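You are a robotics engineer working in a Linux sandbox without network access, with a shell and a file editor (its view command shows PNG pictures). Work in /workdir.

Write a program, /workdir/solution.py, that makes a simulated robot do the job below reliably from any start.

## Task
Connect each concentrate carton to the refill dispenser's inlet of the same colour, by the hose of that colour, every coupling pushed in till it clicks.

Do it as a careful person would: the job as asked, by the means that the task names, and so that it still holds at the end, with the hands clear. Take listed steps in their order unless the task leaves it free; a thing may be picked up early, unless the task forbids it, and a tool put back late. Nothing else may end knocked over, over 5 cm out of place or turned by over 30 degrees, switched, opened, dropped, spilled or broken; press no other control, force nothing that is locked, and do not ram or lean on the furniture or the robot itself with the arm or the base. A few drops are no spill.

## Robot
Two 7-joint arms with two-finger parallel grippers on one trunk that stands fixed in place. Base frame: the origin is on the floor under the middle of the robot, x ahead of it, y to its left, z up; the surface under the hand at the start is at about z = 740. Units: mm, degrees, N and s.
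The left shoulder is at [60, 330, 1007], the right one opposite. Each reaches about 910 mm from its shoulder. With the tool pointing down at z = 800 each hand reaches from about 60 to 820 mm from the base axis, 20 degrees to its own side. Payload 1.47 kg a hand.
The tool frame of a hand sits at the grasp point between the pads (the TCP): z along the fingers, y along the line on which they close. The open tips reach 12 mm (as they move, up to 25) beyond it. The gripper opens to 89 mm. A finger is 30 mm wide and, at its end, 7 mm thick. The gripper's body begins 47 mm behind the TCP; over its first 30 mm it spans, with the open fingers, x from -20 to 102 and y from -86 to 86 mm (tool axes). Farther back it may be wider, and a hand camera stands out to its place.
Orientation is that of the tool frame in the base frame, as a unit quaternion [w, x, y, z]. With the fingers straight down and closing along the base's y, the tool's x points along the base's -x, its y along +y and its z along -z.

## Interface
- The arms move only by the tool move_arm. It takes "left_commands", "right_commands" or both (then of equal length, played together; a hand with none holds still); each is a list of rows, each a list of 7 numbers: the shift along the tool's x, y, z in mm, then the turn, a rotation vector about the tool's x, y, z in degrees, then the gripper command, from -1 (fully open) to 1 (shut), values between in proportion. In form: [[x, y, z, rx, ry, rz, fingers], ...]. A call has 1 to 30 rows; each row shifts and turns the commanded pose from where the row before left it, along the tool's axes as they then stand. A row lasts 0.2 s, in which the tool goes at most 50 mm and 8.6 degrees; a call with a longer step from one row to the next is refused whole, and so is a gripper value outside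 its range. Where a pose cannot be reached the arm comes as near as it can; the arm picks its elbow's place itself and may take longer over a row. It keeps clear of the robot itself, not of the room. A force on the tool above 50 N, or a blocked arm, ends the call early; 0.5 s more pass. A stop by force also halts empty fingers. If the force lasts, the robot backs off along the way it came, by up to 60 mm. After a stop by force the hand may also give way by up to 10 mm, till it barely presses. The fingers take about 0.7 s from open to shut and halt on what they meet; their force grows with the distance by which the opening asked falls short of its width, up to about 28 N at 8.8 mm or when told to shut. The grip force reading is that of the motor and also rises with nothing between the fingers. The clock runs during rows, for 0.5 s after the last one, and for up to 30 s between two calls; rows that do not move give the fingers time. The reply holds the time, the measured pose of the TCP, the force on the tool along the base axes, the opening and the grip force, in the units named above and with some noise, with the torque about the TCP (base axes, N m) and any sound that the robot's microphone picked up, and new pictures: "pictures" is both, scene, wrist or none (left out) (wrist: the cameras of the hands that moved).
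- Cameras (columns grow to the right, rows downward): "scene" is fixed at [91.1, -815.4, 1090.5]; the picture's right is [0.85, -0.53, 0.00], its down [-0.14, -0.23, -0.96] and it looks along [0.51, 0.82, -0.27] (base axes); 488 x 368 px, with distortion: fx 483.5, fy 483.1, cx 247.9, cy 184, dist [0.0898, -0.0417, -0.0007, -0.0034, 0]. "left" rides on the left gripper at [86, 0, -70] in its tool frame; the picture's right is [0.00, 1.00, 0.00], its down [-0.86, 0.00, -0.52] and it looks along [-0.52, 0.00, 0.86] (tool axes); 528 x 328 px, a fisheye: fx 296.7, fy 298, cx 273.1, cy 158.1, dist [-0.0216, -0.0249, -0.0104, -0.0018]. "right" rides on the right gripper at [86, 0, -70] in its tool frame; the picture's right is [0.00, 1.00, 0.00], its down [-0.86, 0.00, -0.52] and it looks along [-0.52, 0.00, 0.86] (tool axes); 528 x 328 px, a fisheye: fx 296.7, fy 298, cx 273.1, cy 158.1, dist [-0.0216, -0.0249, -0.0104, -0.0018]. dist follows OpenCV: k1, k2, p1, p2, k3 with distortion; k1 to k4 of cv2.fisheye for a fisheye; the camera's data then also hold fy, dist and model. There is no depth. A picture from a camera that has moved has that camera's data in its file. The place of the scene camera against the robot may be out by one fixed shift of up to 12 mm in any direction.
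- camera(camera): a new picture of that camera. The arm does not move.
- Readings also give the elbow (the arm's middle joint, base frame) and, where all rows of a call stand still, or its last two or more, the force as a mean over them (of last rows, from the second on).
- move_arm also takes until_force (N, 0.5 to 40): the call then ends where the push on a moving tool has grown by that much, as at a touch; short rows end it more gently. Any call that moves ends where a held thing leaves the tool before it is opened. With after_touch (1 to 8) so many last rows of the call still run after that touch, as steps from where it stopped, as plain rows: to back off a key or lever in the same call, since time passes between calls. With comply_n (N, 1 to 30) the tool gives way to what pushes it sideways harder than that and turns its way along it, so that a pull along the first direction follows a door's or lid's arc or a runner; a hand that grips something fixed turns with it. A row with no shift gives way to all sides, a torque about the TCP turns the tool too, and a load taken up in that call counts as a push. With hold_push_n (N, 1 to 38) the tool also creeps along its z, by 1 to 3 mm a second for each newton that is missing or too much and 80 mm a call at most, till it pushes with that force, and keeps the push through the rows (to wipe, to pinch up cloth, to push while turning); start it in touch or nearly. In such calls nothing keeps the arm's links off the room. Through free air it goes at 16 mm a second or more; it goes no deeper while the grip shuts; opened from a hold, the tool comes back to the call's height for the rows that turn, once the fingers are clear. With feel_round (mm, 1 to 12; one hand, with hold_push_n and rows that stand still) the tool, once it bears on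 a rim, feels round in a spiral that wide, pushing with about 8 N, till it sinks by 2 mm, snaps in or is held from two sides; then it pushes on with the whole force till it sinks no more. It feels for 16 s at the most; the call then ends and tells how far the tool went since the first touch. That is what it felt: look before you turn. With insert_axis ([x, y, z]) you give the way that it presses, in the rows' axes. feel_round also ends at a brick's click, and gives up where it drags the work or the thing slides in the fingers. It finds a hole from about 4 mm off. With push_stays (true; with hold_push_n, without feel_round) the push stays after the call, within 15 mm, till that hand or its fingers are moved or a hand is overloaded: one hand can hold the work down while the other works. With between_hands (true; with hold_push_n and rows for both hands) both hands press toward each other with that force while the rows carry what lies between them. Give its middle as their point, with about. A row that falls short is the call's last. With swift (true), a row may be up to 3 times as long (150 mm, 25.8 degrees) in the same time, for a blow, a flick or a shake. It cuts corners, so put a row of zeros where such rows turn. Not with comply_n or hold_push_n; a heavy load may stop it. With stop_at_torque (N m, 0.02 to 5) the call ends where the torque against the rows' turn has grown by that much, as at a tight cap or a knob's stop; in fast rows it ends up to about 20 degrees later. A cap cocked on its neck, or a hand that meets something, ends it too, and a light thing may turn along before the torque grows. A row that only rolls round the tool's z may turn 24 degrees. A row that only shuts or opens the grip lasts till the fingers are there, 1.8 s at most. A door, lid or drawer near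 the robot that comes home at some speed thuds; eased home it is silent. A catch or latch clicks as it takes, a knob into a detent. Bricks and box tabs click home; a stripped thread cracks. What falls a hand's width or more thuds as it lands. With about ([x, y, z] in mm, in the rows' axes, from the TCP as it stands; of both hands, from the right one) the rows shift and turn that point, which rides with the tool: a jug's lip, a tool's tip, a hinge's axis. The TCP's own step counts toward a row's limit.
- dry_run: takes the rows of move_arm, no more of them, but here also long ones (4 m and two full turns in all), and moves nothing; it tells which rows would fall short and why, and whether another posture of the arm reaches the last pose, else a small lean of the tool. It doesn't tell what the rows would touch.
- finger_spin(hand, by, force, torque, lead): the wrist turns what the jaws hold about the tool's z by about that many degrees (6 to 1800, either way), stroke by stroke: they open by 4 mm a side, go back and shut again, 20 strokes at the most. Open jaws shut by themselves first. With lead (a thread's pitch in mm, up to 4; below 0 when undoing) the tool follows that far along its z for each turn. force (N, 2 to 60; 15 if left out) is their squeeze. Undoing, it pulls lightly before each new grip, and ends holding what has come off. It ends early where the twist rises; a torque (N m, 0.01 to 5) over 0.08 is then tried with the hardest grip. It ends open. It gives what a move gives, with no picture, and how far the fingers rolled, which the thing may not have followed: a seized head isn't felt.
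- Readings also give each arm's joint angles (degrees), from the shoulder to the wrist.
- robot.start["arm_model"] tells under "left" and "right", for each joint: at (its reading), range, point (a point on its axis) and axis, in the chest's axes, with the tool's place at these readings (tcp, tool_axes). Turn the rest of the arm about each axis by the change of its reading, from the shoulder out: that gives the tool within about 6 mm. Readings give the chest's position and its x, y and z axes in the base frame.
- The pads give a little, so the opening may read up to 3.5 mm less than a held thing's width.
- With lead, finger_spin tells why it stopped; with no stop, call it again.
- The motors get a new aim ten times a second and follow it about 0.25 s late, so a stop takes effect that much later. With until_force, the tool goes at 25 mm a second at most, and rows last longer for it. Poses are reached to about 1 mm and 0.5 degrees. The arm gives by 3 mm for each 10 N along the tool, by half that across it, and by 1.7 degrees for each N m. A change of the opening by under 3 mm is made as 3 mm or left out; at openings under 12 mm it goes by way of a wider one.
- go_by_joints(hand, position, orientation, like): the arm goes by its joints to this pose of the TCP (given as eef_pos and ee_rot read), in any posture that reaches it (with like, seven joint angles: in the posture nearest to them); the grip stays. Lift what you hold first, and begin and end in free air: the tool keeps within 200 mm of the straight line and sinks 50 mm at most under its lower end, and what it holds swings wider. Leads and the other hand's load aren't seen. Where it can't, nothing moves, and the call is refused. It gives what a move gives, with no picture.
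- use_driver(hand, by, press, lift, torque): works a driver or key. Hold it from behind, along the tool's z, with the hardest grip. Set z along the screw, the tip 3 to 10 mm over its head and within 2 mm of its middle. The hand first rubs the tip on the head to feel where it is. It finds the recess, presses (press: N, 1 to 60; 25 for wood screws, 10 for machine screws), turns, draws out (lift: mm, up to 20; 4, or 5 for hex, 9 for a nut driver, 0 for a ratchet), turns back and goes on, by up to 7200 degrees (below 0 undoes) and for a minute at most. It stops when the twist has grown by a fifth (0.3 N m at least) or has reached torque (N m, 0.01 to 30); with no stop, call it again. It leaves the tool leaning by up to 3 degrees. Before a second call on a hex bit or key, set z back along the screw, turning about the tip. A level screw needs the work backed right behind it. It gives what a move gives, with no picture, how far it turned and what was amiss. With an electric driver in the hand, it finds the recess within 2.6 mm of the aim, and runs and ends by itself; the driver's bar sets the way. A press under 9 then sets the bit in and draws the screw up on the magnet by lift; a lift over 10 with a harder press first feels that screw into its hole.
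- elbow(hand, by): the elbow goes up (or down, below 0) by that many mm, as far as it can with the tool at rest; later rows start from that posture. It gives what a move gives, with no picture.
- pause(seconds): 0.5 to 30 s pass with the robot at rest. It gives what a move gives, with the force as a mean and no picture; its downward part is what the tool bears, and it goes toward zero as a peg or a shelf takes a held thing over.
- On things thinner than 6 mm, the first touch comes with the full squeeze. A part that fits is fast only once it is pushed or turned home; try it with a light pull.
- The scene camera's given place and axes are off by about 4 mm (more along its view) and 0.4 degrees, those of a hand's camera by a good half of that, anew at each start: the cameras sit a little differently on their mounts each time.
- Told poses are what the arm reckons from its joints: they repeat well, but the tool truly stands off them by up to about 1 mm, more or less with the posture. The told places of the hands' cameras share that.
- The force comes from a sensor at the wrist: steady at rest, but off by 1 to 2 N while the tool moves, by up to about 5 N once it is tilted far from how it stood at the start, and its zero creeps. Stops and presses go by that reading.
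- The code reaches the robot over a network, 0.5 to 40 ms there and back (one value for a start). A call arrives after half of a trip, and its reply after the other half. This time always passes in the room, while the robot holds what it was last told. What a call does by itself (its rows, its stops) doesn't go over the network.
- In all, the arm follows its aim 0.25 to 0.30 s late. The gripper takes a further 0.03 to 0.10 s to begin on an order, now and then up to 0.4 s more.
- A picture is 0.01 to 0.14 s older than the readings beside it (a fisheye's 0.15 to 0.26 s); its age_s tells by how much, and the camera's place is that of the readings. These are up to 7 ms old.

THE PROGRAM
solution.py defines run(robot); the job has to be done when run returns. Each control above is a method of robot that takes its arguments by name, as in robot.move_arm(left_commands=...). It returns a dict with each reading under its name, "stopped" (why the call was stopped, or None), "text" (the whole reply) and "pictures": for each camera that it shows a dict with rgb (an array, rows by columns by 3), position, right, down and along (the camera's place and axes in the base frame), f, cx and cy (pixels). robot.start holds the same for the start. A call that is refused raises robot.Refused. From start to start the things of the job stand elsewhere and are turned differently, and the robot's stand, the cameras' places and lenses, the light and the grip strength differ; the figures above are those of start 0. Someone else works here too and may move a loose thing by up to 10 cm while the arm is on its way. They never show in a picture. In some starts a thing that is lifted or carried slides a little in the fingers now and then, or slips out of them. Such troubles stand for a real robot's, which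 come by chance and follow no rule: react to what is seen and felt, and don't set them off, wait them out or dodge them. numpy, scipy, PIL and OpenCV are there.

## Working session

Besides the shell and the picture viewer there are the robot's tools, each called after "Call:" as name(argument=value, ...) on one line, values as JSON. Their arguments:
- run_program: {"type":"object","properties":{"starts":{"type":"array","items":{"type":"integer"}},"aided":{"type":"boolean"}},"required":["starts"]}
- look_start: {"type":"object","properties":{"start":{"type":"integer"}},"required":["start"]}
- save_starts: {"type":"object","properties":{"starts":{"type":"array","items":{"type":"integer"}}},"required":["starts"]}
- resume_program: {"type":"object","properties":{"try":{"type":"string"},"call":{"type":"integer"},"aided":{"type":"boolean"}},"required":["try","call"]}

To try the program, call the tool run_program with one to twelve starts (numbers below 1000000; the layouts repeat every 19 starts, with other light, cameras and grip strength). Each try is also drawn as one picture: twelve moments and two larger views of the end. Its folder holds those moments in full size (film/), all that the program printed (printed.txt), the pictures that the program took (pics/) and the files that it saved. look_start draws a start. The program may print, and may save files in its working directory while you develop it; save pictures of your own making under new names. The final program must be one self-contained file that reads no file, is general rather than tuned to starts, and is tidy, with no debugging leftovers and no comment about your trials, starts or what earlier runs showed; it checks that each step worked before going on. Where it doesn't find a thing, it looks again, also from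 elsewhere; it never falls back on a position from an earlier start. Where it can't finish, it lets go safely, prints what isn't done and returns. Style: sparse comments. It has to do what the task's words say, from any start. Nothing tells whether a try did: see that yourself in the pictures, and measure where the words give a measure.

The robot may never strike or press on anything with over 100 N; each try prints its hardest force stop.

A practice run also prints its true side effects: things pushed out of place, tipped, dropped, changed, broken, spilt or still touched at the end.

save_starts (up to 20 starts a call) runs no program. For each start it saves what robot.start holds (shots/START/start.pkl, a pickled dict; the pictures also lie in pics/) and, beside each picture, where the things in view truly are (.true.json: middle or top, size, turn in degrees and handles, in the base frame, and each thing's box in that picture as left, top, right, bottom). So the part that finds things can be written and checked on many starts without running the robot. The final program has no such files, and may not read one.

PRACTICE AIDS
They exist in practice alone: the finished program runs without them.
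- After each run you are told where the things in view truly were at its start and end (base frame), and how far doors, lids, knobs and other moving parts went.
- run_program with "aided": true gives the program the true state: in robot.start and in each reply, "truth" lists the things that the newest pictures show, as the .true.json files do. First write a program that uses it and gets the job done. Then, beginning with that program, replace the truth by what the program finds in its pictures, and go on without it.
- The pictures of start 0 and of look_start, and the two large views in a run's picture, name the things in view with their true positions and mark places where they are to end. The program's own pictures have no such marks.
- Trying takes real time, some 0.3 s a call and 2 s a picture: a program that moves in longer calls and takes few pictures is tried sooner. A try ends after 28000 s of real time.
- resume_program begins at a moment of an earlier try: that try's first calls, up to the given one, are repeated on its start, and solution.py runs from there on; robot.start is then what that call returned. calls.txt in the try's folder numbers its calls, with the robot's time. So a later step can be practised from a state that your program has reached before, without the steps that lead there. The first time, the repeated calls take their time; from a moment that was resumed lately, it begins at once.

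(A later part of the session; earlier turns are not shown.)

```bash
cd /workdir && for d in runs/037*; do echo "== $d regrips $(grep -c regrip $d/notes.txt) lost $(grep regrip $d/notes.txt | awk '$2<15' | wc -l) missed $(grep -c missed $d/notes.txt) $(grep FAILED $d/notes.txt | sort | uniq -c | tr -s ' \n' ' ')"; awk '/in hand/{print buf; buf=""} /in hand|probe|no click|missed|felt|regrip|heard snap|drawn/{s=$0; gsub(/ +/," ",s); sub(/\[[^\]]*\]$/,"",s); sub(/in hand \[[^\]]*\]/,"",s); gsub(/no click: |heard |push |touch |depth /,"",s); buf=buf " |" s} END{print buf}' $d/notes.txt | cut -c1-260; done
```

```text
== runs/037_start127 regrips 10 lost 0 missed 5 

 |  -1.0 -1.0 | 17 4.1 10.4  | regrip 18.4 | snap 23 4.9 9.6 
 |  -0.25 -5.0 | 18 3.5 7.4  | regrip 18.4 | snap 35 5.4 14.8 
 |  0.0 2.0 | 14 3.2 8.1  | regrip 18.0 | snap 29 4.4 10.1 
 |  -2.25 -1.0 | probe back -0.8  | 12 0.5 0.3  | missed by [0. 4.8 0. ]  | 11 1.1 1.1  | missed by [ 0. -3.4 1.5]  | 10 0.9 1.0  | missed by [ 0. -2.3 -1.5]  | 12 1.0 0.9  | missed by [ 0. 6.5 -4.6]  | felt [ 9.4 -1. 2.6] None | 18 7.7 9.1  | regrip 18.0 | sn
 |  0.75 2.0 | 18 1.4 8.6  | regrip 18.0 | snap 21 4.6 10.0 
 |  -0.5 0.0 | 18 3.6 9.4  | regrip 18.0 | snap 23 4.4 9.6 
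 |  0.25 5.0 | 10 1.0 0.8  | missed by [ 0. -3.6 -4.5]  | 17 3.8 7.1  | regrip 18.0 | snap 26 5.2 11.8 
 |  0.0 1.0 | 18 3.2 9.2  | regrip 18.0 | snap 22 4.3 9.0 
 |  0.5 2.0 | 17 3.4 9.5  | regrip 18.0 | snap 24 4.9 10.3 
 |  -1.25 -3.0 | 17 3.9 8.7  | regrip 18.0 | snap 21 4.8 9.7 
== runs/037_start131 regrips 10 lost 0 missed 0  1 FAILED pick 

 |  0.25 -1.0 | 15 1.9 7.5  | regrip 18.2 | snap 23 5.3 10.6 
 |  -0.5 0.0 | 17 4.0 9.7  | regrip 18.2 | snap 23 5.2 9.7 
 |  -0.75 -1.0 | 17 3.5 8.6  | regrip 18.2 | snap 22 5.1 10.8 
 |  -0.5 -1.0 | 16 4.0 8.9  | regrip 18.2 | snap 21 4.6 10.3 
 |  -0.25 0.0 | 18 3.8 9.5  | regrip 18.5 | snap 22 4.7 10.1 
 |  0.25 -1.0 | 15 3.9 9.9  | regrip 18.5 | snap 24 5.2 9.8 
 |  -0.5 -1.0 | 17 3.4 8.9  | regrip 18.2 | snap 23 4.4 9.4 
 |  0.75 -2.0 | 17 3.4 10.3  | regrip 18.2 | snap 26 5.0 8.5 
 |  -3.75 4.0 | probe back 8.1  | 16 3.9 8.4  | regrip 18.2 | snap 24 4.8 11.7 
 |  -0.25 0.0 | 18 4.0 9.0  | regrip 18.2 | snap 23 5.1 10.1 
== runs/037_start155 regrips 10 lost 0 missed 0 

 |  0.25 0.0 | 15 4.2 10.2  | regrip 18.0 | snap 23 4.9 10.0 
 |  -0.5 2.0 | 17 5.6 10.4  | regrip 18.0 | snap 23 5.2 10.3 
 |  -0.25 1.0 | 18 5.0 10.0  | regrip 18.0 | snap 24 5.3 10.3 
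 |  -0.5 5.0 | 17 3.9 9.9  | regrip 18.0 | snap 32 5.1 11.1 
 |  0.0 2.0 | 17 3.8 10.1  | regrip 18.0 | snap 23 5.2 10.6 
 |  0.25 -4.0 | 18 1.6 7.7  | regrip 18.0 | snap 22 5.4 9.7 
 |  -0.25 3.0 | 17 4.1 10.3  | regrip 18.0 | snap 21 4.9 10.1 
 |  0.25 2.0 | 15 3.2 7.9  | regrip 18.0 | snap 30 5.0 11.1 
 |  -0.5 2.0 | 17 3.7 9.1  | regrip 18.0 | snap 23 5.4 10.8 
 |  -0.25 2.0 | 18 5.6 11.5  | regrip 18.0 | snap 23 5.6 10.1 
== runs/037_start156 regrips 7 lost 0 missed 4  2 FAILED pick 

 |  1.0 3.0 | 16 4.1 9.1  | regrip 18.5 | snap 23 5.5 12.0 
 |  0.25 2.0 | snap 15 5.3 15.3 
 |  -0.25 0.0 | 16 3.7 9.8  | regrip 18.0 | snap 23 4.3 9.5 
 |  0.25 6.0 | 11 2.0 2.0  | missed by [ 0. -2.4 -4.1]  | 8 2.0 2.3  | missed by [ 0. -2.1 2.5]  | 13 -0.1 -0.1  | missed by [0. 2.4 0.4]  | 12 0.9 1.0  | missed by [ 0. 3.8 -0.6]  | felt [8.5 1.8 4.7] None | 17 7.5 8.7  | regrip 18.5 | snap 20 5.5 10.6 
 |  -0.25 2.0 | 16 4.1 11.0  | regrip 18.0 | snap 22 5.2 9.5 
 |  0.5 -1.0 | snap 17 4.1 14.0 
 |  0.25 1.0 | 18 4.3 9.9  | regrip 18.0 | snap 22 4.8 8.9 
 |  1.0 2.0 | snap 18 3.7 13.6 
 |  2.75 0.0 | probe back -2.4  | 17 4.4 11.2  | regrip 18.0 | snap 24 5.4 9.1 
 |  0.25 4.0 | 17 5.0 11.1  | regrip 18.5 | snap 21 5.0 10.7 
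== runs/037_start193 regrips 10 lost 0 missed 0 

 |  0.0 2.0 | 17 4.2 10.0  | regrip 18.0 | snap 23 4.8 11.1 
 |  0.5 -5.0 | 16 3.7 10.1  | regrip 18.0 | snap 23 4.9 8.6 
 |  -0.25 -1.0 | 16 4.2 10.5  | regrip 18.0 | snap 23 5.3 10.2 
 |  2.0 -3.0 | probe back -0.6  | 17 3.9 6.8  | regrip 18.0 | snap 37 5.5 14.2 
 |  1.25 2.0 | 16 5.9 11.8  | regrip 18.0 | snap 23 4.4 9.6 
 |  0.75 2.0 | 18 3.0 8.3  | regrip 18.0 | snap 23 5.0 10.4 
 |  1.0 2.0 | 16 4.7 10.0  | regrip 18.0 | snap 22 4.6 10.1 
 |  0.25 -5.0 | 16 3.4 6.8  | regrip 18.4 | snap 34 5.5 12.8 
 |  1.0 -1.0 | 16 -0.8 8.5  | regrip 18.0 | snap 22 4.8 8.9 
 |  1.0 -3.0 | 15 3.5 9.3  | regrip 18.0 | snap 22 5.2 10.0 
```

```bash
cd /workdir && cat > t46.py <<'EOF'
import glob,re,numpy as np
R=[]
for f in sorted(glob.glob('runs/02[0-9]*/notes.txt')+glob.glob('runs/037*/notes.txt')):
    if '/023_' in f: continue
    cur=None;cp=None
    for l in open(f):
        m=re.match(r'   coupling .* ypr \[(.*)\]',l)
        if m: cp=np.array(m[1].split(),float)
        m=re.match(r'   in hand \[(.*)\] (\S+) (\S+)',l)
        if m: cur=dict(run=f[5:-10],rise=float(m[2]),pitch=float(m[3]),miss=0,peak=0,cp=cp,off=np.array(m[1].split(),float),mb=None,probe=0);R.append(cur)
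        m=re.search(r'(heard snap|no click:) push (\d+) touch (\S+) depth (\S+)',l)
        if m and cur:
            cur['peak']=max(cur['peak'],int(m[2]));cur['miss']+=m[1][0]=='n' and float(m[4])<5
        m=re.match(r'   missed by \[(.*?)\]',l)
        if m and cur['mb'] is None: cur['mb']=np.array(m[1].split(),float)[1:]
for r in R: r['dz']=r['rise']+27*np.sin(np.radians(r['pitch']));r['app']=abs(r['dz'])>2 or abs(r['rise'])>=2
def st(name,S): print('%-34s n %3d  miss %2d  peak>30 %2d'%(name,len(S),sum(r['miss']>0 for r in S),sum(r['peak']>30 for r in S)))
st('|pitch|<4, not applied',[r for r in R if abs(r['pitch'])<4 and not r['app']])
st('|pitch|<4, applied',[r for r in R if abs(r['pitch'])<4 and r['app']])
st('|pitch|>=4, not applied',[r for r in R if abs(r['pitch'])>=4 and not r['app']])
st('|pitch|>=4, applied',[r for r in R if abs(r['pitch'])>=4 and r['app']])
for r in sorted(R,key=lambda r:r['pitch']):
    if abs(r['pitch'])>=4: print(r['run'],r['rise'],r['pitch'],'A' if r['app'] else '-','miss',r['miss'],'peak',r['peak'],'by',r['mb'],'seen pitch/roll',r['cp'][1:],'off',r['off'][[0,2]])
EOF
python3 t46.py
```

```text
|pitch|<4, not applied             n 297  miss  9  peak>30 19
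|pitch|<4, applied                 n  26  miss  5  peak>30  5
|pitch|>=4, not applied            n  19  miss  4  peak>30  5
|pitch|>=4, applied                n  26  miss  9  peak>30 10
027_start169 -1.75 -10.0 A miss 0 peak 22 by None seen pitch/roll [11.4  0.3] off [0.6 0.7]
020_start77 3.25 -7.0 A miss 0 peak 39 by None seen pitch/roll [-4.5  5.1] off [-0.5  0.7]
025_start126 3.0 -7.0 A miss 2 peak 39 by [-0.9 -7. ] seen pitch/roll [-3.2  1.3] off [1.1 3.3]
027_start156 -1.25 -7.0 A miss 1 peak 37 by [-0.1  4.2] seen pitch/roll [6.6 4.8] off [-0.3 -0.1]
022_start92 -0.5 -6.0 A miss 1 peak 31 by None seen pitch/roll [-1.9  2.6] off [0.  0.7]
025_start132 0.0 -6.0 A miss 0 peak 38 by None seen pitch/roll [3.4 0. ] off [-0.1 -0.1]
027_start169 1.25 -6.0 - miss 1 peak 22 by [ 3.3 -1.3] seen pitch/roll [-6.  -5.3] off [ 0.5 -0.1]
025_start127 -0.5 -5.0 A miss 0 peak 39 by None seen pitch/roll [1.8 0.2] off [ 0.4 -0.1]
026_start131 0.25 -5.0 A miss 0 peak 21 by None seen pitch/roll [-1.5 -1.6] off [ 0.2 -0.5]
027_start169 1.5 -5.0 - miss 0 peak 23 by None seen pitch/roll [0.1 1.1] off [0.2 0.1]
029_start193 0.75 -5.0 - miss 0 peak 22 by None seen pitch/roll [1.2 0.3] off [-0.  -0.4]
037_start127 -0.25 -5.0 A miss 0 peak 35 by None seen pitch/roll [2.2 0.1] off [ 0.4 -0.1]
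037_start193 0.5 -5.0 - miss 0 peak 23 by None seen pitch/roll [1.3 0.4] off [ 0.  -0.2]
037_start193 0.25 -5.0 A miss 0 peak 34 by None seen pitch/roll [2.3 4.1] off [0.5 5. ]
020_start76 0.75 -4.0 - miss 1 peak 37 by None seen pitch/roll [-3.5  0.4] off [-0.4 -0.4]
024_start122 0.0 -4.0 - miss 0 peak 23 by None seen pitch/roll [ 3.5 -1.5] off [-4.4  1.4]
024_start122 1.5 -4.0 - miss 0 peak 25 by None seen pitch/roll [ 0.7 -0.8] off [0.4 0.6]
025_start127 0.0 -4.0 - miss 0 peak 23 by None seen pitch/roll [-0.3  1.3] off [0.4 0.1]
025_start131 0.75 -4.0 - miss 1 peak 40 by [ 3.8 -3. ] seen pitch/roll [-0.7 -1. ] off [-0.1  0.4]
025_start132 -2.25 -4.0 A miss 3 peak 21 by [6.7 2.8] seen pitch/roll [ 5.5 -0.3] off [-0.3  0.2]
037_start155 0.25 -4.0 - miss 0 peak 22 by None seen pitch/roll [3.6 1.2] off [0.7 4.2]
022_start80 -1.0 4.0 - miss 0 peak 32 by None seen pitch/roll [-4.3  2.4] off [1.5 4.9]
022_start80 -2.0 4.0 A miss 0 peak 41 by None seen pitch/roll [ 2.  -5.4] off [1.2 4.3]
022_start80 -0.5 4.0 - miss 0 peak 37 by None seen pitch/roll [-7.1 -5. ] off [0.1 0.6]
022_start90 -0.75 4.0 - miss 0 peak 30 by None seen pitch/roll [-0.5  1.4] off [1.2 4.1]
025_start126 -0.25 4.0 - miss 0 peak 22 by None seen pitch/roll [ 2.1 -0.2] off [-0.1  0.3]
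026_start147 -0.5 4.0 - miss 0 peak 22 by None seen pitch/roll [3.9 2.1] off [0.4 0.3]
027_start155 0.25 4.0 A miss 1 peak 36 by [-2.4 -2.1] seen pitch/roll [-0.1  0.8] off [0.6 4.3]
027_start156 -1.5 4.0 - miss 0 peak 22 by None seen pitch/roll [1.  2.9] off [-0.2 -0.5]
027_start169 -0.75 4.0 - miss 0 peak 22 by None seen pitch/roll [ 2.4 -0.7] off [0.2 0.2]
037_start131 -3.75 4.0 A miss 0 peak 24 by None seen pitch/roll [0.4 0.2] off [-0.1  0.3]
037_start156 0.25 4.0 A miss 0 peak 21 by None seen pitch/roll [-0.3 -0.7] off [-0.4 -0. ]
022_start83 0.0 5.0 A miss 0 peak 25 by None seen pitch/roll [3.8 2. ] off [0.  0.3]
022_start90 -0.75 5.0 - miss 3 peak 13 by None seen pitch/roll [ 1.7 -5.4] off [ 0.8 -0.2]
025_start132 0.0 5.0 A miss 0 peak 22 by None seen pitch/roll [4.2 0.1] off [ 0.6 -0.1]
027_start156 -2.0 5.0 A miss 0 peak 21 by None seen pitch/roll [-13.5 -25.7] off [-4.9  0.2]
037_start127 0.25 5.0 A miss 1 peak 26 by [-3.6 -4.5] seen pitch/roll [0.6 3. ] off [ 0.2 -0.3]
037_start155 -0.5 5.0 - miss 0 peak 32 by None seen pitch/roll [2.4 0.6] off [0.2 0.5]
020_start77 0.0 6.0 A miss 0 peak 24 by None seen pitch/roll [2.2 0.1] off [-0.3  0.3]
025_start132 0.25 6.0 A miss 1 peak 22 by [ 1.1 -2.9] seen pitch/roll [4.6 0.7] off [0.1 0.2]
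026_start137 2.5 6.0 A miss 0 peak 24 by None seen pitch/roll [-2.9 -5. ] off [-3.6  5.2]
027_start156 0.25 6.0 A miss 2 peak 21 by [ 1.3 -0.5] seen pitch/roll [-3.9  1. ] off [0.7 5.9]
037_start156 0.25 6.0 A miss 4 peak 20 by [-2.4 -4.1] seen pitch/roll [-3.3  1.1] off [1.3 6.1]
022_start90 -0.5 7.0 A miss 0 peak 23 by None seen pitch/roll [1.9 0.9] off [ 0.2 -0.2]
027_start155 0.25 8.0 A miss 0 peak 22 by None seen pitch/roll [ 2.4 -0.2] off [0.1 0.3]
```

```bash
cd /workdir && cat final.sh && sh final.sh && wc solution.py && grep -n -E '^.{121,}$' solution.py; grep -n -E 'TEST_GENTLE|note\(|# dev' solution.py; python3 -c "import ast;ast.parse(open('solution.py').read());print('ok')"; md5sum solution.py; ls
```

```text
cd /workdir && cat src/[a-z]_*.py | grep -v '# dev$' > solution.py && python3 -c "import solution"
 1638 10108 83750 solution.py
ok
0918238252238a79841a444abbd22e62  solution.py
br.py
bt.sh
build.sh
cache
cam.py
dev.py
e10.py
e11.py
e12.py
e13.py
e14.py
e2.py
e3.py
e4.py
e5.py
e6.py
e7.py
e8.py
e9.py
ed.py
ex
final.sh
k2.py
kin.py
lg.py
m1.py
m2.py
m3.py
m4.py
m5.py
mont.py
pics
runs
shots
show.py
solution.py
solution_028.py
solution_before_tidy.py
src
src_before_tidy
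st.sh
start0
sv.py
t1.py
t10.py
t11.py
t12.py
t13.py
t14.py
t15.py
t16.py
t17.py
t18.py
t19.py
t2.py
t20.py
t21.py
t22.py
t23.py
t24.py
t25.py
t26.py
t27.py
t28.py
t29.py
t3.py
t30.py
t31.py
t32.py
t33.py
t34.py
t35.py
t36.py
t37.py
t38.py
t39.py
t4.py
t40.py
t41.py
t42.py
t43.py
t44.py
t45.py
t46.py
t5.py
t6.py
t7.py
t8.py
t9.py
top.py
tr.py
v
```

```bash
cd /workdir && sed -n 1,560p solution.py
```

```text
"""Connects each concentrate carton to the dispenser's inlet of its colour, by the hose of that colour."""
from dataclasses import dataclass
from itertools import product

import cv2
import numpy as np
from scipy import ndimage
from scipy.optimize import least_squares
from scipy.spatial.transform import Rotation

# Direction in the plane of log(R/G) and log(B/G): hue, its spread (degrees), and the usual strength.
COLOURS = {
    "pink": (27, 13, 0.85),
    "purple": (55, 13, 1.00),
    "blue": (142, 30, 0.80),
    "green": (233, 24, 1.20),
    "yellow": (275, 14, 1.45),
}
UP = np.array([0.0, 0.0, 1.0])

# A coupling, along its axis from the middle of its square body (mm).
BODY_HALF, BODY_SIDE, BODY_ROUNDING, NOSE_TIP, HOSE_RADIUS = 13.0, 18.0, 2.0, 27.0, 3.0
EDGE_PITCH = 2.0  # degrees by which the rounded edges make a level coupling look nose-up
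HOSE_LENGTH = 520.0  # between the middles of its couplings
DISC_RADIUS, HOLE_RADIUS, SOCKET_HEIGHT, CARTON_DEPTH = 14.5, 4.6, 40.0, 165.0

FINGER_REACH, FINGER_THICK, FULL_OPENING = 25.0, 7.0, 89.0
# Outline of a wide-open finger in the tool frame, as the hand's camera sees it: ends of four edges.
FINGER_EDGES = np.array([
    [[14.5, 52.3, -2.0], [14.5, 52.3, 9.0]],
    [[14.5, 51.3, 11.2], [14.5, 48.2, 11.2]],
    [[8.5, 45.2, 11.2], [-9.5, 45.2, 11.2]],
    [[-15.5, 45.6, 5.0], [-15.5, 45.6, -15.0]],
])


def heading(yaw):
    return np.array([np.cos(np.radians(yaw)), np.sin(np.radians(yaw)), 0.0])


def unit(vectors):
    return vectors / (np.linalg.norm(vectors, axis=-1, keepdims=True) + 1e-12)


def wrap(angle):
    return (angle + 180.0) % 360.0 - 180.0


def axes(yaw, pitch=0.0, roll=0.0):
    """Columns: ahead, left, up. A positive pitch raises the front."""
    return Rotation.from_euler("xyz", [roll, -pitch, yaw], degrees=True).as_matrix()


def tool_axes(yaw=0.0, tilt=0.0):
    """Fingers down and the camera behind them; a positive tilt sets the tips ahead of the wrist."""
    return axes(yaw, tilt) * [-1.0, 1.0, -1.0]


def sample(image, uv):
    flat = np.clip(uv, -1e4, 1e4).astype("f4").reshape(-1, 2)
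    padded = np.resize(flat, (-(-len(flat) // 256), 256, 2))
    values = cv2.remap(image, padded, None, cv2.INTER_LINEAR, borderMode=cv2.BORDER_REPLICATE)
    return values.reshape(-1, *image.shape[2:])[:len(flat)].reshape(np.shape(uv)[:-1] + image.shape[2:])


class View:
    """A hand camera's picture with its pose and a soft mask for each hose colour."""

    def __init__(self, picture, tcp, tool, width, mount, richness):
        self.picture, self.tcp, self.tool = picture, tcp, tool
        self.rgb = np.asarray(picture["rgb"], np.float32)
        self.focal = np.array([picture["f"], picture["fy"]], float)
        self.centre = np.array([picture["cx"], picture["cy"]], float)
        self.dist = np.array(picture["dist"], float)
        u, _, vt = np.linalg.svd(np.array([picture["right"], picture["down"], picture["along"]], float))
        self.told = u @ vt
        self.set_mount(mount)
        self.light = np.log(self.rgb.mean(axis=2) + 6.0)
        self.clear = self._clear(width)
        self.chroma = self._chroma()
        self.set_richness(richness)

    def set_mount(self, mount):
        self.origin = np.asarray(self.picture["position"], float) + mount[:3] @ self.told
        self.axes = Rotation.from_rotvec(mount[3:], degrees=True).as_matrix() @ self.told

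    def _chroma(self):
        """Log colour ratios against the light's own cast."""
        smooth = cv2.GaussianBlur(self.rgb, (0, 0), 0.6)
        level = cv2.GaussianBlur(self.rgb.max(axis=2), (0, 0), 2.0)
        dim = np.clip((40.0 - level) / 25.0, 0, 1)[..., None]
        smooth = smooth * (1 - dim) + cv2.GaussianBlur(self.rgb, (0, 0), 1.3) * dim
        logs = np.log(smooth + 2.5)
        chroma = logs[..., [0, 2]] - logs[..., [1]]
        grey = (smooth.min(axis=2) > 18) & (smooth.max(axis=2) < 245) & (np.linalg.norm(chroma, axis=2) < 0.35)
        if grey.sum() > 500:
            chroma -= np.median(chroma[grey], axis=0)
        coarse = np.where(np.linalg.norm(chroma, axis=2, keepdims=True) < 0.25, chroma, 0.0)[::4, ::4]
        cast = [cv2.medianBlur(np.uint8(128.5 + 400 * coarse[..., k]), 25) for k in (0, 1)]
        return chroma - (cv2.resize(np.dstack(cast), chroma.shape[1::-1]) - np.float32(128)) / 400

    def set_richness(self, richness):
        hue = np.degrees(np.arctan2(self.chroma[..., 1], self.chroma[..., 0]))
        # Glare adds white, so a bright pixel needs less colour to count.
        darkest = cv2.GaussianBlur(self.rgb.min(axis=2), (0, 0), 0.8)
        glare = np.clip(2.6 * darkest / np.percentile(darkest, 80), 1.0, 2.8)
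        strength = np.linalg.norm(self.chroma, axis=2) * glare
        self.tints = {}
        for (name, (middle, spread, usual)), rich in zip(COLOURS.items(), richness):
            likeness = np.clip((spread - np.abs(wrap(hue - middle))) / 5.0 + 0.5, 0, 1)
            self.tints[name] = (likeness * strength / (usual * rich)).astype("f4")
        self.masks = {name: np.clip((tint - 0.3) / 0.4, 0, 1) for name, tint in self.tints.items()}
        self.coloured = np.max(list(self.masks.values()), axis=0)

    def _clear(self, width):
        """One where the picture shows the room, zero on the fingers and at the rim."""
        rows, cols = np.indices(self.light.shape)
        clear = (np.hypot(cols - self.centre[0], rows - self.centre[1]) < 0.93 * self.focal[0]).astype("f4")
        clear[[0, -1]] = clear[:, [0, -1]] = 0
        reach = FINGER_REACH - 12.0 * (width / FULL_OPENING) ** 3
        for side in (-1, 1):
            for low, high in (((-17, 0, -30), (17, 10, reach + 1)), ((-20, 2, -47), (22, 40, reach - 30))):
                box = np.stack(np.meshgrid(*np.linspace(low, high, 3).T), axis=-1).reshape(-1, 3)
                corners = self.tcp + ((box + [0, width / 2, 0]) * [1, side, 1]) @ self.tool.T
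                cv2.fillConvexPoly(clear, cv2.convexHull(np.round(self.project(corners)).astype(np.int32)), 0.0)
        return clear

    def _bend(self, angle):
        a = angle * angle
        return 1 + a * (self.dist[0] + a * (self.dist[1] + a * (self.dist[2] + a * self.dist[3])))

    def project(self, points):
        q = (np.asarray(points, float) - self.origin) @ self.axes.T
        radius = np.hypot(q[..., 0], q[..., 1]) + 1e-9
        angle = np.arctan2(radius, q[..., 2])
        bent = angle * self._bend(np.minimum(angle, 1.15))
        return q[..., :2] * (bent / radius)[..., None] * self.focal + self.centre

    def scale(self, point):
        """Pixels for each millimetre at a point."""
        return self.focal[0] / np.linalg.norm(point - self.origin)


def find_edges(image, uv, normals, reach):
    """How far along each normal the image rises most steeply, and by how much per pixel."""
    steps = np.arange(-reach - 1, reach + 1.01, 0.25)
    profile = sample(image, uv[:, None] + steps[:, None] * normals[:, None])
    slope = ndimage.gaussian_filter1d(profile, 2.5, axis=1, order=1, mode="nearest") * 4
    peak = slope[:, 4:-4].argmax(axis=1) + 4
    rows = np.arange(len(uv))
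    before, top, after = slope[rows, peak - 1], slope[rows, peak], slope[rows, peak + 1]
    fine = np.clip(0.5 * (before - after) / np.minimum(before - 2 * top + after, -1e-9), -1, 1)
    return steps[peak] + 0.25 * fine, top


def measure_richness(views):
    """How strongly this camera shows each hose colour."""
    levels = []
    for name in COLOURS:
        tints = np.concatenate([view.tints[name][view.masks[name] > 0] for view in views])
        levels.append(np.percentile(tints, 75) if len(tints) > 400 else 1.0)
    return np.clip(np.array(levels) / np.median(levels), 0.8, 1.1) * np.clip(np.median(levels), 0.5, 1.3)


def calibrate_mount(views):
    """The camera's true seat on the hand, from the wide-open fingers in its pictures."""
    view = views[0]
    along = np.linspace(0, 1, 8)[:, None, None]
    half = (FINGER_EDGES[:, 0] * (1 - along) + FINGER_EDGES[:, 1] * along).reshape(-1, 3)
    ahead = np.tile(FINGER_EDGES[:, 1] - FINGER_EDGES[:, 0], (8, 1))
    outline = np.vstack([half, half * [1, -1, 1]])
    tangent = np.vstack([ahead, ahead * [1, -1, 1]])
    in_camera = np.mean([(v.tcp + outline @ v.tool.T - v.picture["position"]) @ v.told.T for v in views], axis=0)
    points = view.picture["position"] + in_camera @ view.told

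    def pixels(mount):
        view.set_mount(mount)
        return view.project(points)

    uv = pixels(np.zeros(6))
    run = view.project(points + 0.05 * tangent @ view.tool.T) - uv
    normals = np.stack([run[:, 1], -run[:, 0]], axis=1) / np.linalg.norm(run, axis=1, keepdims=True)
    normals[:len(half)] *= -1
    image = np.mean([v.rgb.mean(axis=2) for v in views], axis=0)
    light = cv2.GaussianBlur(np.log(image + 10), (0, 0), 0.8)
    grid, steps, trials = np.mgrid[-9:9.1:0.4, -9:9.1:0.4].reshape(2, -1).T, np.eye(6), []
    for depth in range(-14, 15):
        uv = pixels(depth * steps[2])
        spots = uv + np.tensordot(grid, [pixels(depth * steps[2] + step) - uv for step in steps[:2]], 1)
        rise = np.minimum(sample(light, spots + 1.5 * normals) - sample(light, spots - 1.5 * normals), 0.5).mean(axis=1)
        trials.append((rise.max(), *grid[rise.argmax()], depth))
    fit = np.r_[max(trials)[1:], np.zeros(4)]
    for reach in (3.0, 2.0):
        uv = pixels(fit[:6])
        shift, slope = find_edges(image, uv, normals, reach)
        weight = np.clip(slope / 8.0, 0, 1)

        def errors(x):
            miss = ((pixels(x[:6]) - uv) * normals).sum(axis=1) + x[6] - shift
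            return np.r_[miss * weight, x[3:6] * 4.0, x[6]]

        fit = least_squares(errors, fit, loss="soft_l1", f_scale=0.3).x
    return fit[:6]


@dataclass(eq=False)
class Socket:
    colour: str
    centre: np.ndarray
    yaw: float = 0.0  # of the way in
    score: float = 0.0
    backed: bool = False
    shoves: int = 0
    filled: bool = False

    @property
    def inward(self):
        return heading(self.yaw)


@dataclass(eq=False)
class Coupling:
    colour: str
    centre: np.ndarray
    yaw: float
    pitch: float = 0.0
    roll: float = 0.0
    score: float = 0.0
    socket: Socket = None
    leg: np.ndarray = None

    @property
    def axes(self):
        return axes(self.yaw, self.pitch, self.roll)

    def at(self, along):
        return self.centre + along * self.axes[:, 0]


def ring(radius, count):
    angles = np.arange(count) * 2 * np.pi / count
    return radius * np.stack([np.zeros(count), np.cos(angles), np.sin(angles)], axis=1)


def socket_scores(views, centres, yaw=0.0):
    """For each colour, how much these places look like an upright disc with a dark hole."""
    total, seen = {name: 0.0 for name in COLOURS}, 0.0
    shape = np.vstack([ring(10.0, 8), ring(18.5, 8), np.zeros((1, 3))]) @ axes(yaw).T
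    for view in views:
        uv = view.project(centres[:, None] + shape)
        weight = sample(view.clear, uv).min(axis=1) * (view.origin[2] - centres[:, 2] < 1.5 * np.abs(
            (centres - view.origin) @ heading(yaw)))
        light, chroma = sample(view.light, uv), sample(view.chroma, uv)
        hole = np.clip((np.sort(light[:, :8], axis=1)[:, 2] - light[:, 16]) / 0.3, 0, 1)
        rim = np.linalg.norm(chroma[:, :8] - chroma[:, 8:16], axis=2) + np.abs(light[:, :8] - light[:, 8:16])
        rim = np.clip(rim / 0.35, 0, 1).mean(axis=1)
        for name in COLOURS:
            disc = sample(view.masks[name], uv[:, :8]).mean(axis=1)
            total[name] = total[name] + weight * disc * rim * (0.2 + 0.8 * hole)
        seen = seen + weight
    return {name: score / np.maximum(seen, 1.5) for name, score in total.items()}


def find_sockets(views, table, low, high, yaw=0.0):
    """The two likeliest sockets of each colour between two corners (x, y)."""
    grid = np.mgrid[low[0]:high[0]:3.0, low[1]:high[1]:3.0, 0:1].reshape(3, -1).T + UP * (table + SOCKET_HEIGHT)
    tinted = np.zeros(len(grid), bool)
    for view in views:
        tinted |= sample(cv2.dilate(view.coloured, np.ones((5, 5))), view.project(grid)) > 0.5
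    grid, sockets = grid[tinted], []
    if len(grid):
        for name, scores in socket_scores(views, grid, yaw).items():
            for _ in range(2):
                best = scores.argmax()
                sockets.append(Socket(name, grid[best], yaw, scores[best]))
                scores = np.where(np.abs(grid[:, 1] - grid[best, 1]) < 45, 0.0, scores)
    return [socket for socket in sockets if socket.score > 0.35]


def fit_socket(views, socket, table):
    """Refines a socket's place and turn from the edges of its disc and hole in near views."""
    offsets = np.mgrid[-14:14.1:2, -10:10.1:2, -6:6.1:2].reshape(3, -1).T
    scores = socket_scores(views, socket.centre + offsets, socket.yaw)[socket.colour]
    if scores.max() < 0.3:
        return None
    fit = np.r_[socket.centre + np.average(offsets, axis=0, weights=(scores / scores.max()) ** 12), socket.yaw, 0, 0]
    spokes = ring(1.0, 28)
    for reach in (3.5, 2.0, 1.2):
        marks, turned = [], spokes @ axes(fit[3]).T
        for view in views:
            logs = np.log(view.rgb + 8.0)
            paint = np.median(sample(logs, view.project(fit[:3] + 10.0 * turned)), axis=0)
            ground = np.median(sample(logs, view.project(fit[:3] + 19.0 * turned)), axis=0)
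            outward = logs @ ((ground - paint) / np.sum((ground - paint) ** 2)).astype("f4")
            for kind, (radius, image) in enumerate(((DISC_RADIUS, outward), (HOLE_RADIUS, view.light))):
                uv = view.project(fit[:3] + radius * turned)
                run = np.roll(uv, 1, axis=0) - np.roll(uv, -1, axis=0)
                normals = unit(run[:, ::-1] * [1, -1])
                normals *= np.sign(np.sum(normals * (uv - uv.mean(axis=0))))
                shift, slope = find_edges(image, uv, normals, max(2.0, reach * view.scale(fit[:3])))
                weight = np.clip(slope / 0.12, 0, 1) * sample(view.clear, uv)
                marks.append((view, kind, radius, uv + shift[:, None] * normals, normals, weight))

        def errors(x):
            turned = spokes @ axes(x[3]).T
            misses = [(((view.project(x[:3] + radius * turned) - found) * normals).sum(axis=1) + x[4 + kind]) * weight
                      for view, kind, radius, found, normals, weight in marks]
            priors = [0.02 * (x[3] - socket.yaw), 0.5 * (x[2] - table - SOCKET_HEIGHT)]
            return np.concatenate([*misses, x[4:] * 0.5, priors])

        fit = least_squares(errors, fit, loss="cauchy", f_scale=0.5).x
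    score = socket_scores(views, fit[None, :3], fit[3])[socket.colour][0]
    return Socket(socket.colour, fit[:3], fit[3], score) if score > 0.55 else None


def outline(eye):
    """Points on a coupling's coloured silhouette and their outward normals, in its own frame, seen from eye."""
    half = np.array([BODY_HALF, BODY_SIDE / 2, BODY_SIDE / 2])
    core = half - BODY_ROUNDING
    points, runs, outs = [], [], []
    for k, i, j in ((0, 1, 2), (1, 2, 0), (2, 0, 1)):
        for a, b in ((1, 1), (1, -1), (-1, 1), (-1, -1)):
            if (a * eye[i] > core[i]) != (b * eye[j] > core[j]):
                for place in np.linspace(-0.9, 0.9, 7 if k == 0 else 5):
                    point = np.zeros(3)
                    point[[k, i, j]] = place, a, b
                    points.append(point * core)
                    runs.append(np.eye(3)[k])
                    outs.append(point * (1 - np.eye(3)[k]))
    points, runs, outs = np.array(points), np.array(runs), np.array(outs)
    normals = unit(np.cross(runs, points - eye))
    normals *= np.sign((normals * outs).sum(axis=1))[:, None]
    points = points + BODY_ROUNDING * normals

    stations = np.array([-15.0, -17.5, -20.0, -25.0, -29.0, -33.0])
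    radii = np.array([5.3, 5.0, 4.7, HOSE_RADIUS, HOSE_RADIUS, HOSE_RADIUS])
    beads, sizes = np.outer(stations, [1, 0, 0]), radii + 1.2
    if eye[0] > 0:
        beads, sizes = np.vstack([beads, np.outer([15, 19, 23, 26], [1, 0, 0])]), np.r_[sizes, [5.5] * 4]
    gaps = np.linalg.norm(np.cross(unit(points - eye)[:, None], beads - eye), axis=2)
    bare = (gaps > sizes).all(axis=1)

    side = unit(np.cross([1.0, 0.0, 0.0], eye))
    sides = np.repeat([side, -side], len(stations), axis=0)
    tail = np.tile(beads[:len(stations)], (2, 1)) + sides * np.tile(radii, 2)[:, None]
    bounds = (np.array([-half - 1, half + 1])[:, None] - eye) / (tail - eye + 1e-9)
    free = bounds.min(axis=0).max(axis=1) > bounds.max(axis=0).min(axis=1)
    return np.vstack([points[bare], tail[free]]), np.vstack([normals[bare], sides[free]])


CORE_POINTS = np.array([[x, y, 0.0] for x in (-9, -3, 3, 9) for y in (-5, 0, 5)])
TAIL_POINTS = np.outer([-17.0, -21.0, -26.0, -31.0, -36.0], [1, 0, 0])


def coupling_scores(views, coupling, offsets, margin=2.0):
    """How well a coupling, moved by each offset, matches its colour's masks; up to 1."""
    turn, total, seen = coupling.axes, 0.0, 0.0
    for view in views:
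        rim, normals = outline((view.origin - coupling.centre) @ turn)
        apart = max(margin, 2.0 / view.scale(coupling.centre)) * normals
        local = np.vstack([rim - apart, rim + apart, CORE_POINTS, TAIL_POINTS, [[NOSE_TIP, 0, 0]]])
        uv = view.project(coupling.centre + local @ turn.T)
        weight = (sample(view.clear, uv) > 0.99).mean() ** 6
        shifts = view.project(coupling.centre + offsets) - view.project(coupling.centre)
        own = sample(view.masks[coupling.colour], uv + shifts[:, None])
        other = sample(view.coloured, uv + shifts[:, None]) - own
        count = len(rim)
        inside, outside = own[:, :count] + 0.5 * other[:, :count], own[:, count:2 * count]
        filled = (own + 0.6 * other)[:, 2 * count:]
        core, tail, nose = filled[:, :len(CORE_POINTS)], filled[:, len(CORE_POINTS):-1], own[:, -1]
        solid = core.mean(axis=1) * np.clip(2.5 * own[:, 2 * count:2 * count + len(CORE_POINTS)].mean(axis=1), 0, 1)
        match = (inside - outside).mean(axis=1) * solid * (0.6 + 0.4 * tail.mean(axis=1)) * (1 - 0.15 * nose)
        total, seen = total + weight * match, seen + weight
    return total / max(seen, 0.9)


def fit_coupling(views, coupling, table, reaches=(3.5, 2.0, 1.5)):
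    """Refines a coupling's pose from the edges of its colour in the views."""
    fit = np.r_[coupling.centre, coupling.yaw, coupling.pitch, coupling.roll, 0.0]
    for reach in reaches:
        turn, marks = axes(*fit[3:6]), []
        for view in views:
            rim, normals = outline((view.origin - fit[:3]) @ turn)
            uv = view.project(fit[:3] + rim @ turn.T)
            normals = unit(view.project(fit[:3] + (rim + 0.1 * normals) @ turn.T) - uv)
            tint = np.minimum(view.tints[coupling.colour], 1.0)
            shift, slope = find_edges(-tint, uv, normals, max(2.0, reach * view.scale(fit[:3])))
            found = uv + shift[:, None] * normals
            beyond = sample(view.coloured, found + 3 * normals)
            weight = np.clip(slope / 0.12 - 0.2, 0, 1) * sample(view.clear, found + 2 * normals) * (1 - 0.6 * beyond)
            marks.append((view, rim, found, normals, weight))

        def errors(x):
            turn = axes(*x[3:6])
            misses = [(((view.project(x[:3] + rim @ turn.T) - found) * normals).sum(axis=1) + x[6]) * weight
                      for view, rim, found, normals, weight in marks]
            rise = x[2] - table - BODY_SIDE / 2
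            return np.concatenate([*misses, [0.04 * rise, 0.5 * min(rise + 2, 0), 0.06 * x[4], 0.06 * x[5], x[6]]])

        fit = least_squares(errors, fit, loss="cauchy", f_scale=0.8, x_scale=[1, 1, 1, 3, 3, 3, 0.3], max_nfev=15).x
    result = Coupling(coupling.colour, fit[:3], wrap(fit[3]), fit[4], fit[5])
    result.score = coupling_scores(views, result, np.zeros((1, 3)))[0]
    return result


def lay_on_table(coupling, views, table):
    """Blur makes a coupling look higher and more nose-up than it is; a low one lies flat or on its front edge."""
    rise = coupling.centre[2] - table - BODY_SIDE / 2
    dip = 1.5 + 0.8 * (rise - coupling.pitch)
    dip *= dip > 2.7
    hover = rise - BODY_HALF * np.sin(np.radians(dip))
    if hover < 3.2 and coupling.pitch < 9:
        sight = np.mean([view.origin for view in views], axis=0) - coupling.centre
        coupling.centre, coupling.pitch = coupling.centre - sight * hover / sight[2], -dip
    else:
        coupling.pitch -= EDGE_PITCH


def match_coupling(views, colour, place, table, yaws=range(0, 360, 15), span=9.0):
    """The coupling of this colour that fits best near a place."""
    offsets = np.mgrid[-span:span + 0.1:span / 4, -span:span + 0.1:span / 4, -3:7:3.0].reshape(3, -1).T
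    trials = []
    for yaw in yaws:
        scores = coupling_scores(views, Coupling(colour, place, yaw), offsets, 3.0)
        trials.append(Coupling(colour, place + offsets[scores.argmax()], yaw, score=scores.max()))
    first = max(trials, key=lambda trial: trial.score)
    if first.score < 0.2:
        return first
    rivals = [t for t in trials if abs(wrap(t.yaw - first.yaw)) > 40 and t.score > 0.75 * first.score]
    starts = [first] + sorted(rivals, key=lambda trial: -trial.score)[:2]
    return max((fit_coupling(views, start, table) for start in starts), key=lambda fit: fit.score)


def thick_places(views, colour, table, low, high):
    """Places between two corners where all views show something of this colour that is thicker than a hose."""
    pitch = 3.0
    plane = np.moveaxis(np.mgrid[low[0]:high[0]:pitch, low[1]:high[1]:pitch, 0:1][..., 0], 0, -1)
    best, height = np.zeros(plane.shape[:2], "f4"), np.zeros(plane.shape[:2])
    for rise in (9.0, 17.0, 27.0, 38.0):
        total, seen = 0.0, 0.0
        for view in views:
            uv = view.project(plane + UP * (table + rise))
            weight = sample(view.clear, uv)
            total, seen = total + weight * sample(view.masks[colour], uv), seen + weight
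        filled = cv2.GaussianBlur(((total / np.maximum(seen, 1)) ** 2).astype("f4"), (0, 0), 5.5 / pitch)
        filled *= 1 - 0.003 * rise
        best, height = np.maximum(best, filled), np.where(filled > best, rise, height)
    peaks = np.argwhere((best > 0.3) & (best == cv2.dilate(best, np.ones((5, 5)))))
    peaks = sorted(peaks, key=lambda peak: -best[tuple(peak)])
    return [plane[tuple(peak)] + UP * (table + height[tuple(peak)]) for peak in peaks]


def nearest_views(views, place, count=4):
    shown = [view for view in views if sample(view.clear, view.project(place + ring(20.0, 4))).min() > 0.99]
    return sorted(shown, key=lambda view: np.linalg.norm(view.origin - place))[:count]


def find_couplings(views, colour, table, low, high, is_free):
    """Couplings of one colour between two corners (x, y), the clearest first."""
    found = []
    for place in list(filter(is_free, thick_places(views, colour, table, low, high)))[:6]:
        near = nearest_views(views, place)
        if near:
            found.append(match_coupling(near, colour, place, table))
    kept = []
    for coupling in sorted(found, key=lambda c: -c.score):
        if coupling.score > 0.3 and is_free(coupling.centre):
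            if all(np.linalg.norm(coupling.centre - other.centre) > 15 for other in kept):
                kept.append(coupling)
    return kept


def hose_evidence(views, colour, points):
    """Along a hose's middle every view shows its colour, or that of a hose lying on it."""
    own, other, seen = 0.0, 0.0, 0.0
    for view in views:
        uv = view.project(points)
        weight = sample(view.clear, uv) * (300.0 / np.linalg.norm(points - view.origin, axis=-1)) ** 3
        mask = sample(view.masks[colour], uv)
        own, other, seen = own + weight * mask, other + weight * (sample(view.coloured, uv) - mask), seen + weight
    return own / np.maximum(seen, 0.2), other / np.maximum(seen, 0.2)


def trace_hose(views, coupling, table, length):
    """The middle line of a hose from a coupling's nose on, as far as it is seen."""
    step, beam = 10.0, 40
    turns, rises = np.mgrid[-32:33:8.0, -6:6.1:2.0].reshape(2, -1)
    paths = np.array([[coupling.at(along) for along in (20.0, 10.0, 0.0, -10.0, -20.0)]])
    yaws, scores, best = np.array([coupling.yaw + 180.0]), np.zeros(1), (0.0, paths[0])
    views = sorted(views, key=lambda view: np.linalg.norm(view.origin - coupling.at(-150.0)))[:5]
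    for _ in range(int(length / step) - 1):
        ahead = np.radians(yaws[:, None] + turns)
        moves = np.stack([step * np.cos(ahead), step * np.sin(ahead), rises + 0 * ahead], axis=-1)
        tips = paths[:, -1, None] + moves
        tips[..., 2] = np.maximum(tips[..., 2], table + HOSE_RADIUS)
        own, other = hose_evidence(views, coupling.colour, tips)
        gains = own + 0.45 * other - 0.3 - 0.2 * (turns / 32) ** 2
        gains -= 0.01 * np.abs(rises) + 0.001 * (tips[..., 2] - table)
        totals = (scores[:, None] + gains).ravel()
        order = np.argsort(-totals)[:20 * beam]
        cells = np.round(tips.reshape(-1, 3)[order] / [2.0, 2.0, 3.0])
        kept = order[np.sort(np.unique(cells, axis=0, return_index=True)[1])[:beam]]
        paths = np.concatenate([paths[kept // len(turns)], tips.reshape(-1, 1, 3)[kept]], axis=1)
        yaws, scores = np.degrees(ahead).ravel()[kept], totals[kept]
        if scores[0] > best[0]:
            best = scores[0], paths[0]
    return best[1]


def find_ends(views, colour, table, area, known, is_free):
    """Adds the free ends of a hose to the known ones; a faint or missing end is sought by following the hose."""
    found = find_couplings(views, colour, table, *area, is_free) if len(known) < 2 else []
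    ends = (known + found)[:2]
    if len(known) < 2 and ends and (len(ends) < 2 or ends[1].score < 0.6):
        line = trace_hose(views, ends[0], table, HOSE_LENGTH)
        if len(line) * 10.0 > HOSE_LENGTH - 40:
            run = line[-2] - line[-6]
            yaws = np.degrees(np.arctan2(run[1], run[0])) + np.arange(-45, 46, 15)
            for place in line[-1:-6:-2]:
                near = nearest_views(views, place)
                if near:
                    found.append(match_coupling(near, colour, place + UP * 3, table, yaws))
        rivals = [end for end in found
                  if np.linalg.norm(end.centre - ends[0].centre) > 15 and (end.score > 0.75 or is_free(end.centre))]
        merits = [end.score + 0.2 * (np.linalg.norm(end.centre - line[-2]) < 35) for end in rivals]
        ends[1:] = [rivals[np.argmax(merits)]] if rivals and max(merits) > 0.4 else []
    for end in ends:
        end.leg = trace_hose(views, end, table, HOSE_LENGTH / 2)
    return ends


def resample(line, count):
    lengths = np.r_[0.0, np.cumsum(np.linalg.norm(np.diff(line, axis=0), axis=1))]
    return np.stack([np.interp(np.linspace(0, lengths[-1], count), lengths, column) for column in line.T], axis=1)


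def lies_over(views, *ends):
    """Where the legs of two ends meet: whether the first is on top anywhere, and whether the second is."""
    lines = [resample(end.leg, 5 * len(end.leg)) for end in ends]
    gaps = np.linalg.norm(lines[0][:, None, :2] - lines[1][:, :2], axis=2)
    meetings, count = ndimage.label(gaps < 7.0, np.ones((3, 3)))
    verdicts = [False, False]
    for label in range(1, count + 1):
        if gaps[meetings == label].min() < 4.0:
            parts = [line[np.unique(rows)] for line, rows in zip(lines, np.nonzero(meetings == label))]
            hidden = [np.sort(hose_evidence(views, end.colour, part)[1])[-3:].mean() for end, part in zip(ends, parts)]
            lead = hidden[1] - hidden[0] + (parts[0][:, 2].mean() - parts[1][:, 2].mean()) / 15.0
            verdicts[int(lead < 0)] = True
    return verdicts


def slip_in_hand(view, coupling):
    """How far a held coupling sits above its expected pose and how far its nose is raised, from its cross edges."""
    across, arc = np.array([-6.5, -5.0, -3.5, 3.5, 5.0, 6.5]), np.radians([-50, -30, -10, 10, 30, 50])
    edges = np.array([[[12.4, y, 8.4] for y in across], [[-12.4, y, 8.4] for y in across],
                      [[-12.4, y, -8.4] for y in 7.0 * np.tanh(across / 3)],
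                      [[-13.0, 5.5 * np.sin(angle), 5.5 * np.cos(angle)] for angle in arc]])
    behind = np.array([[[-14.5 - gap, y, -10.5 - gap] for gap in (0.0, 1.5, 3.0)] for y in (-7.3, 7.3)])
    rises, pitches = np.mgrid[-17:9.1:0.25, -24:24.1:1.0].reshape(2, -1)
    turns = Rotation.from_euler("y", -pitches[:, None], degrees=True).as_matrix()
```

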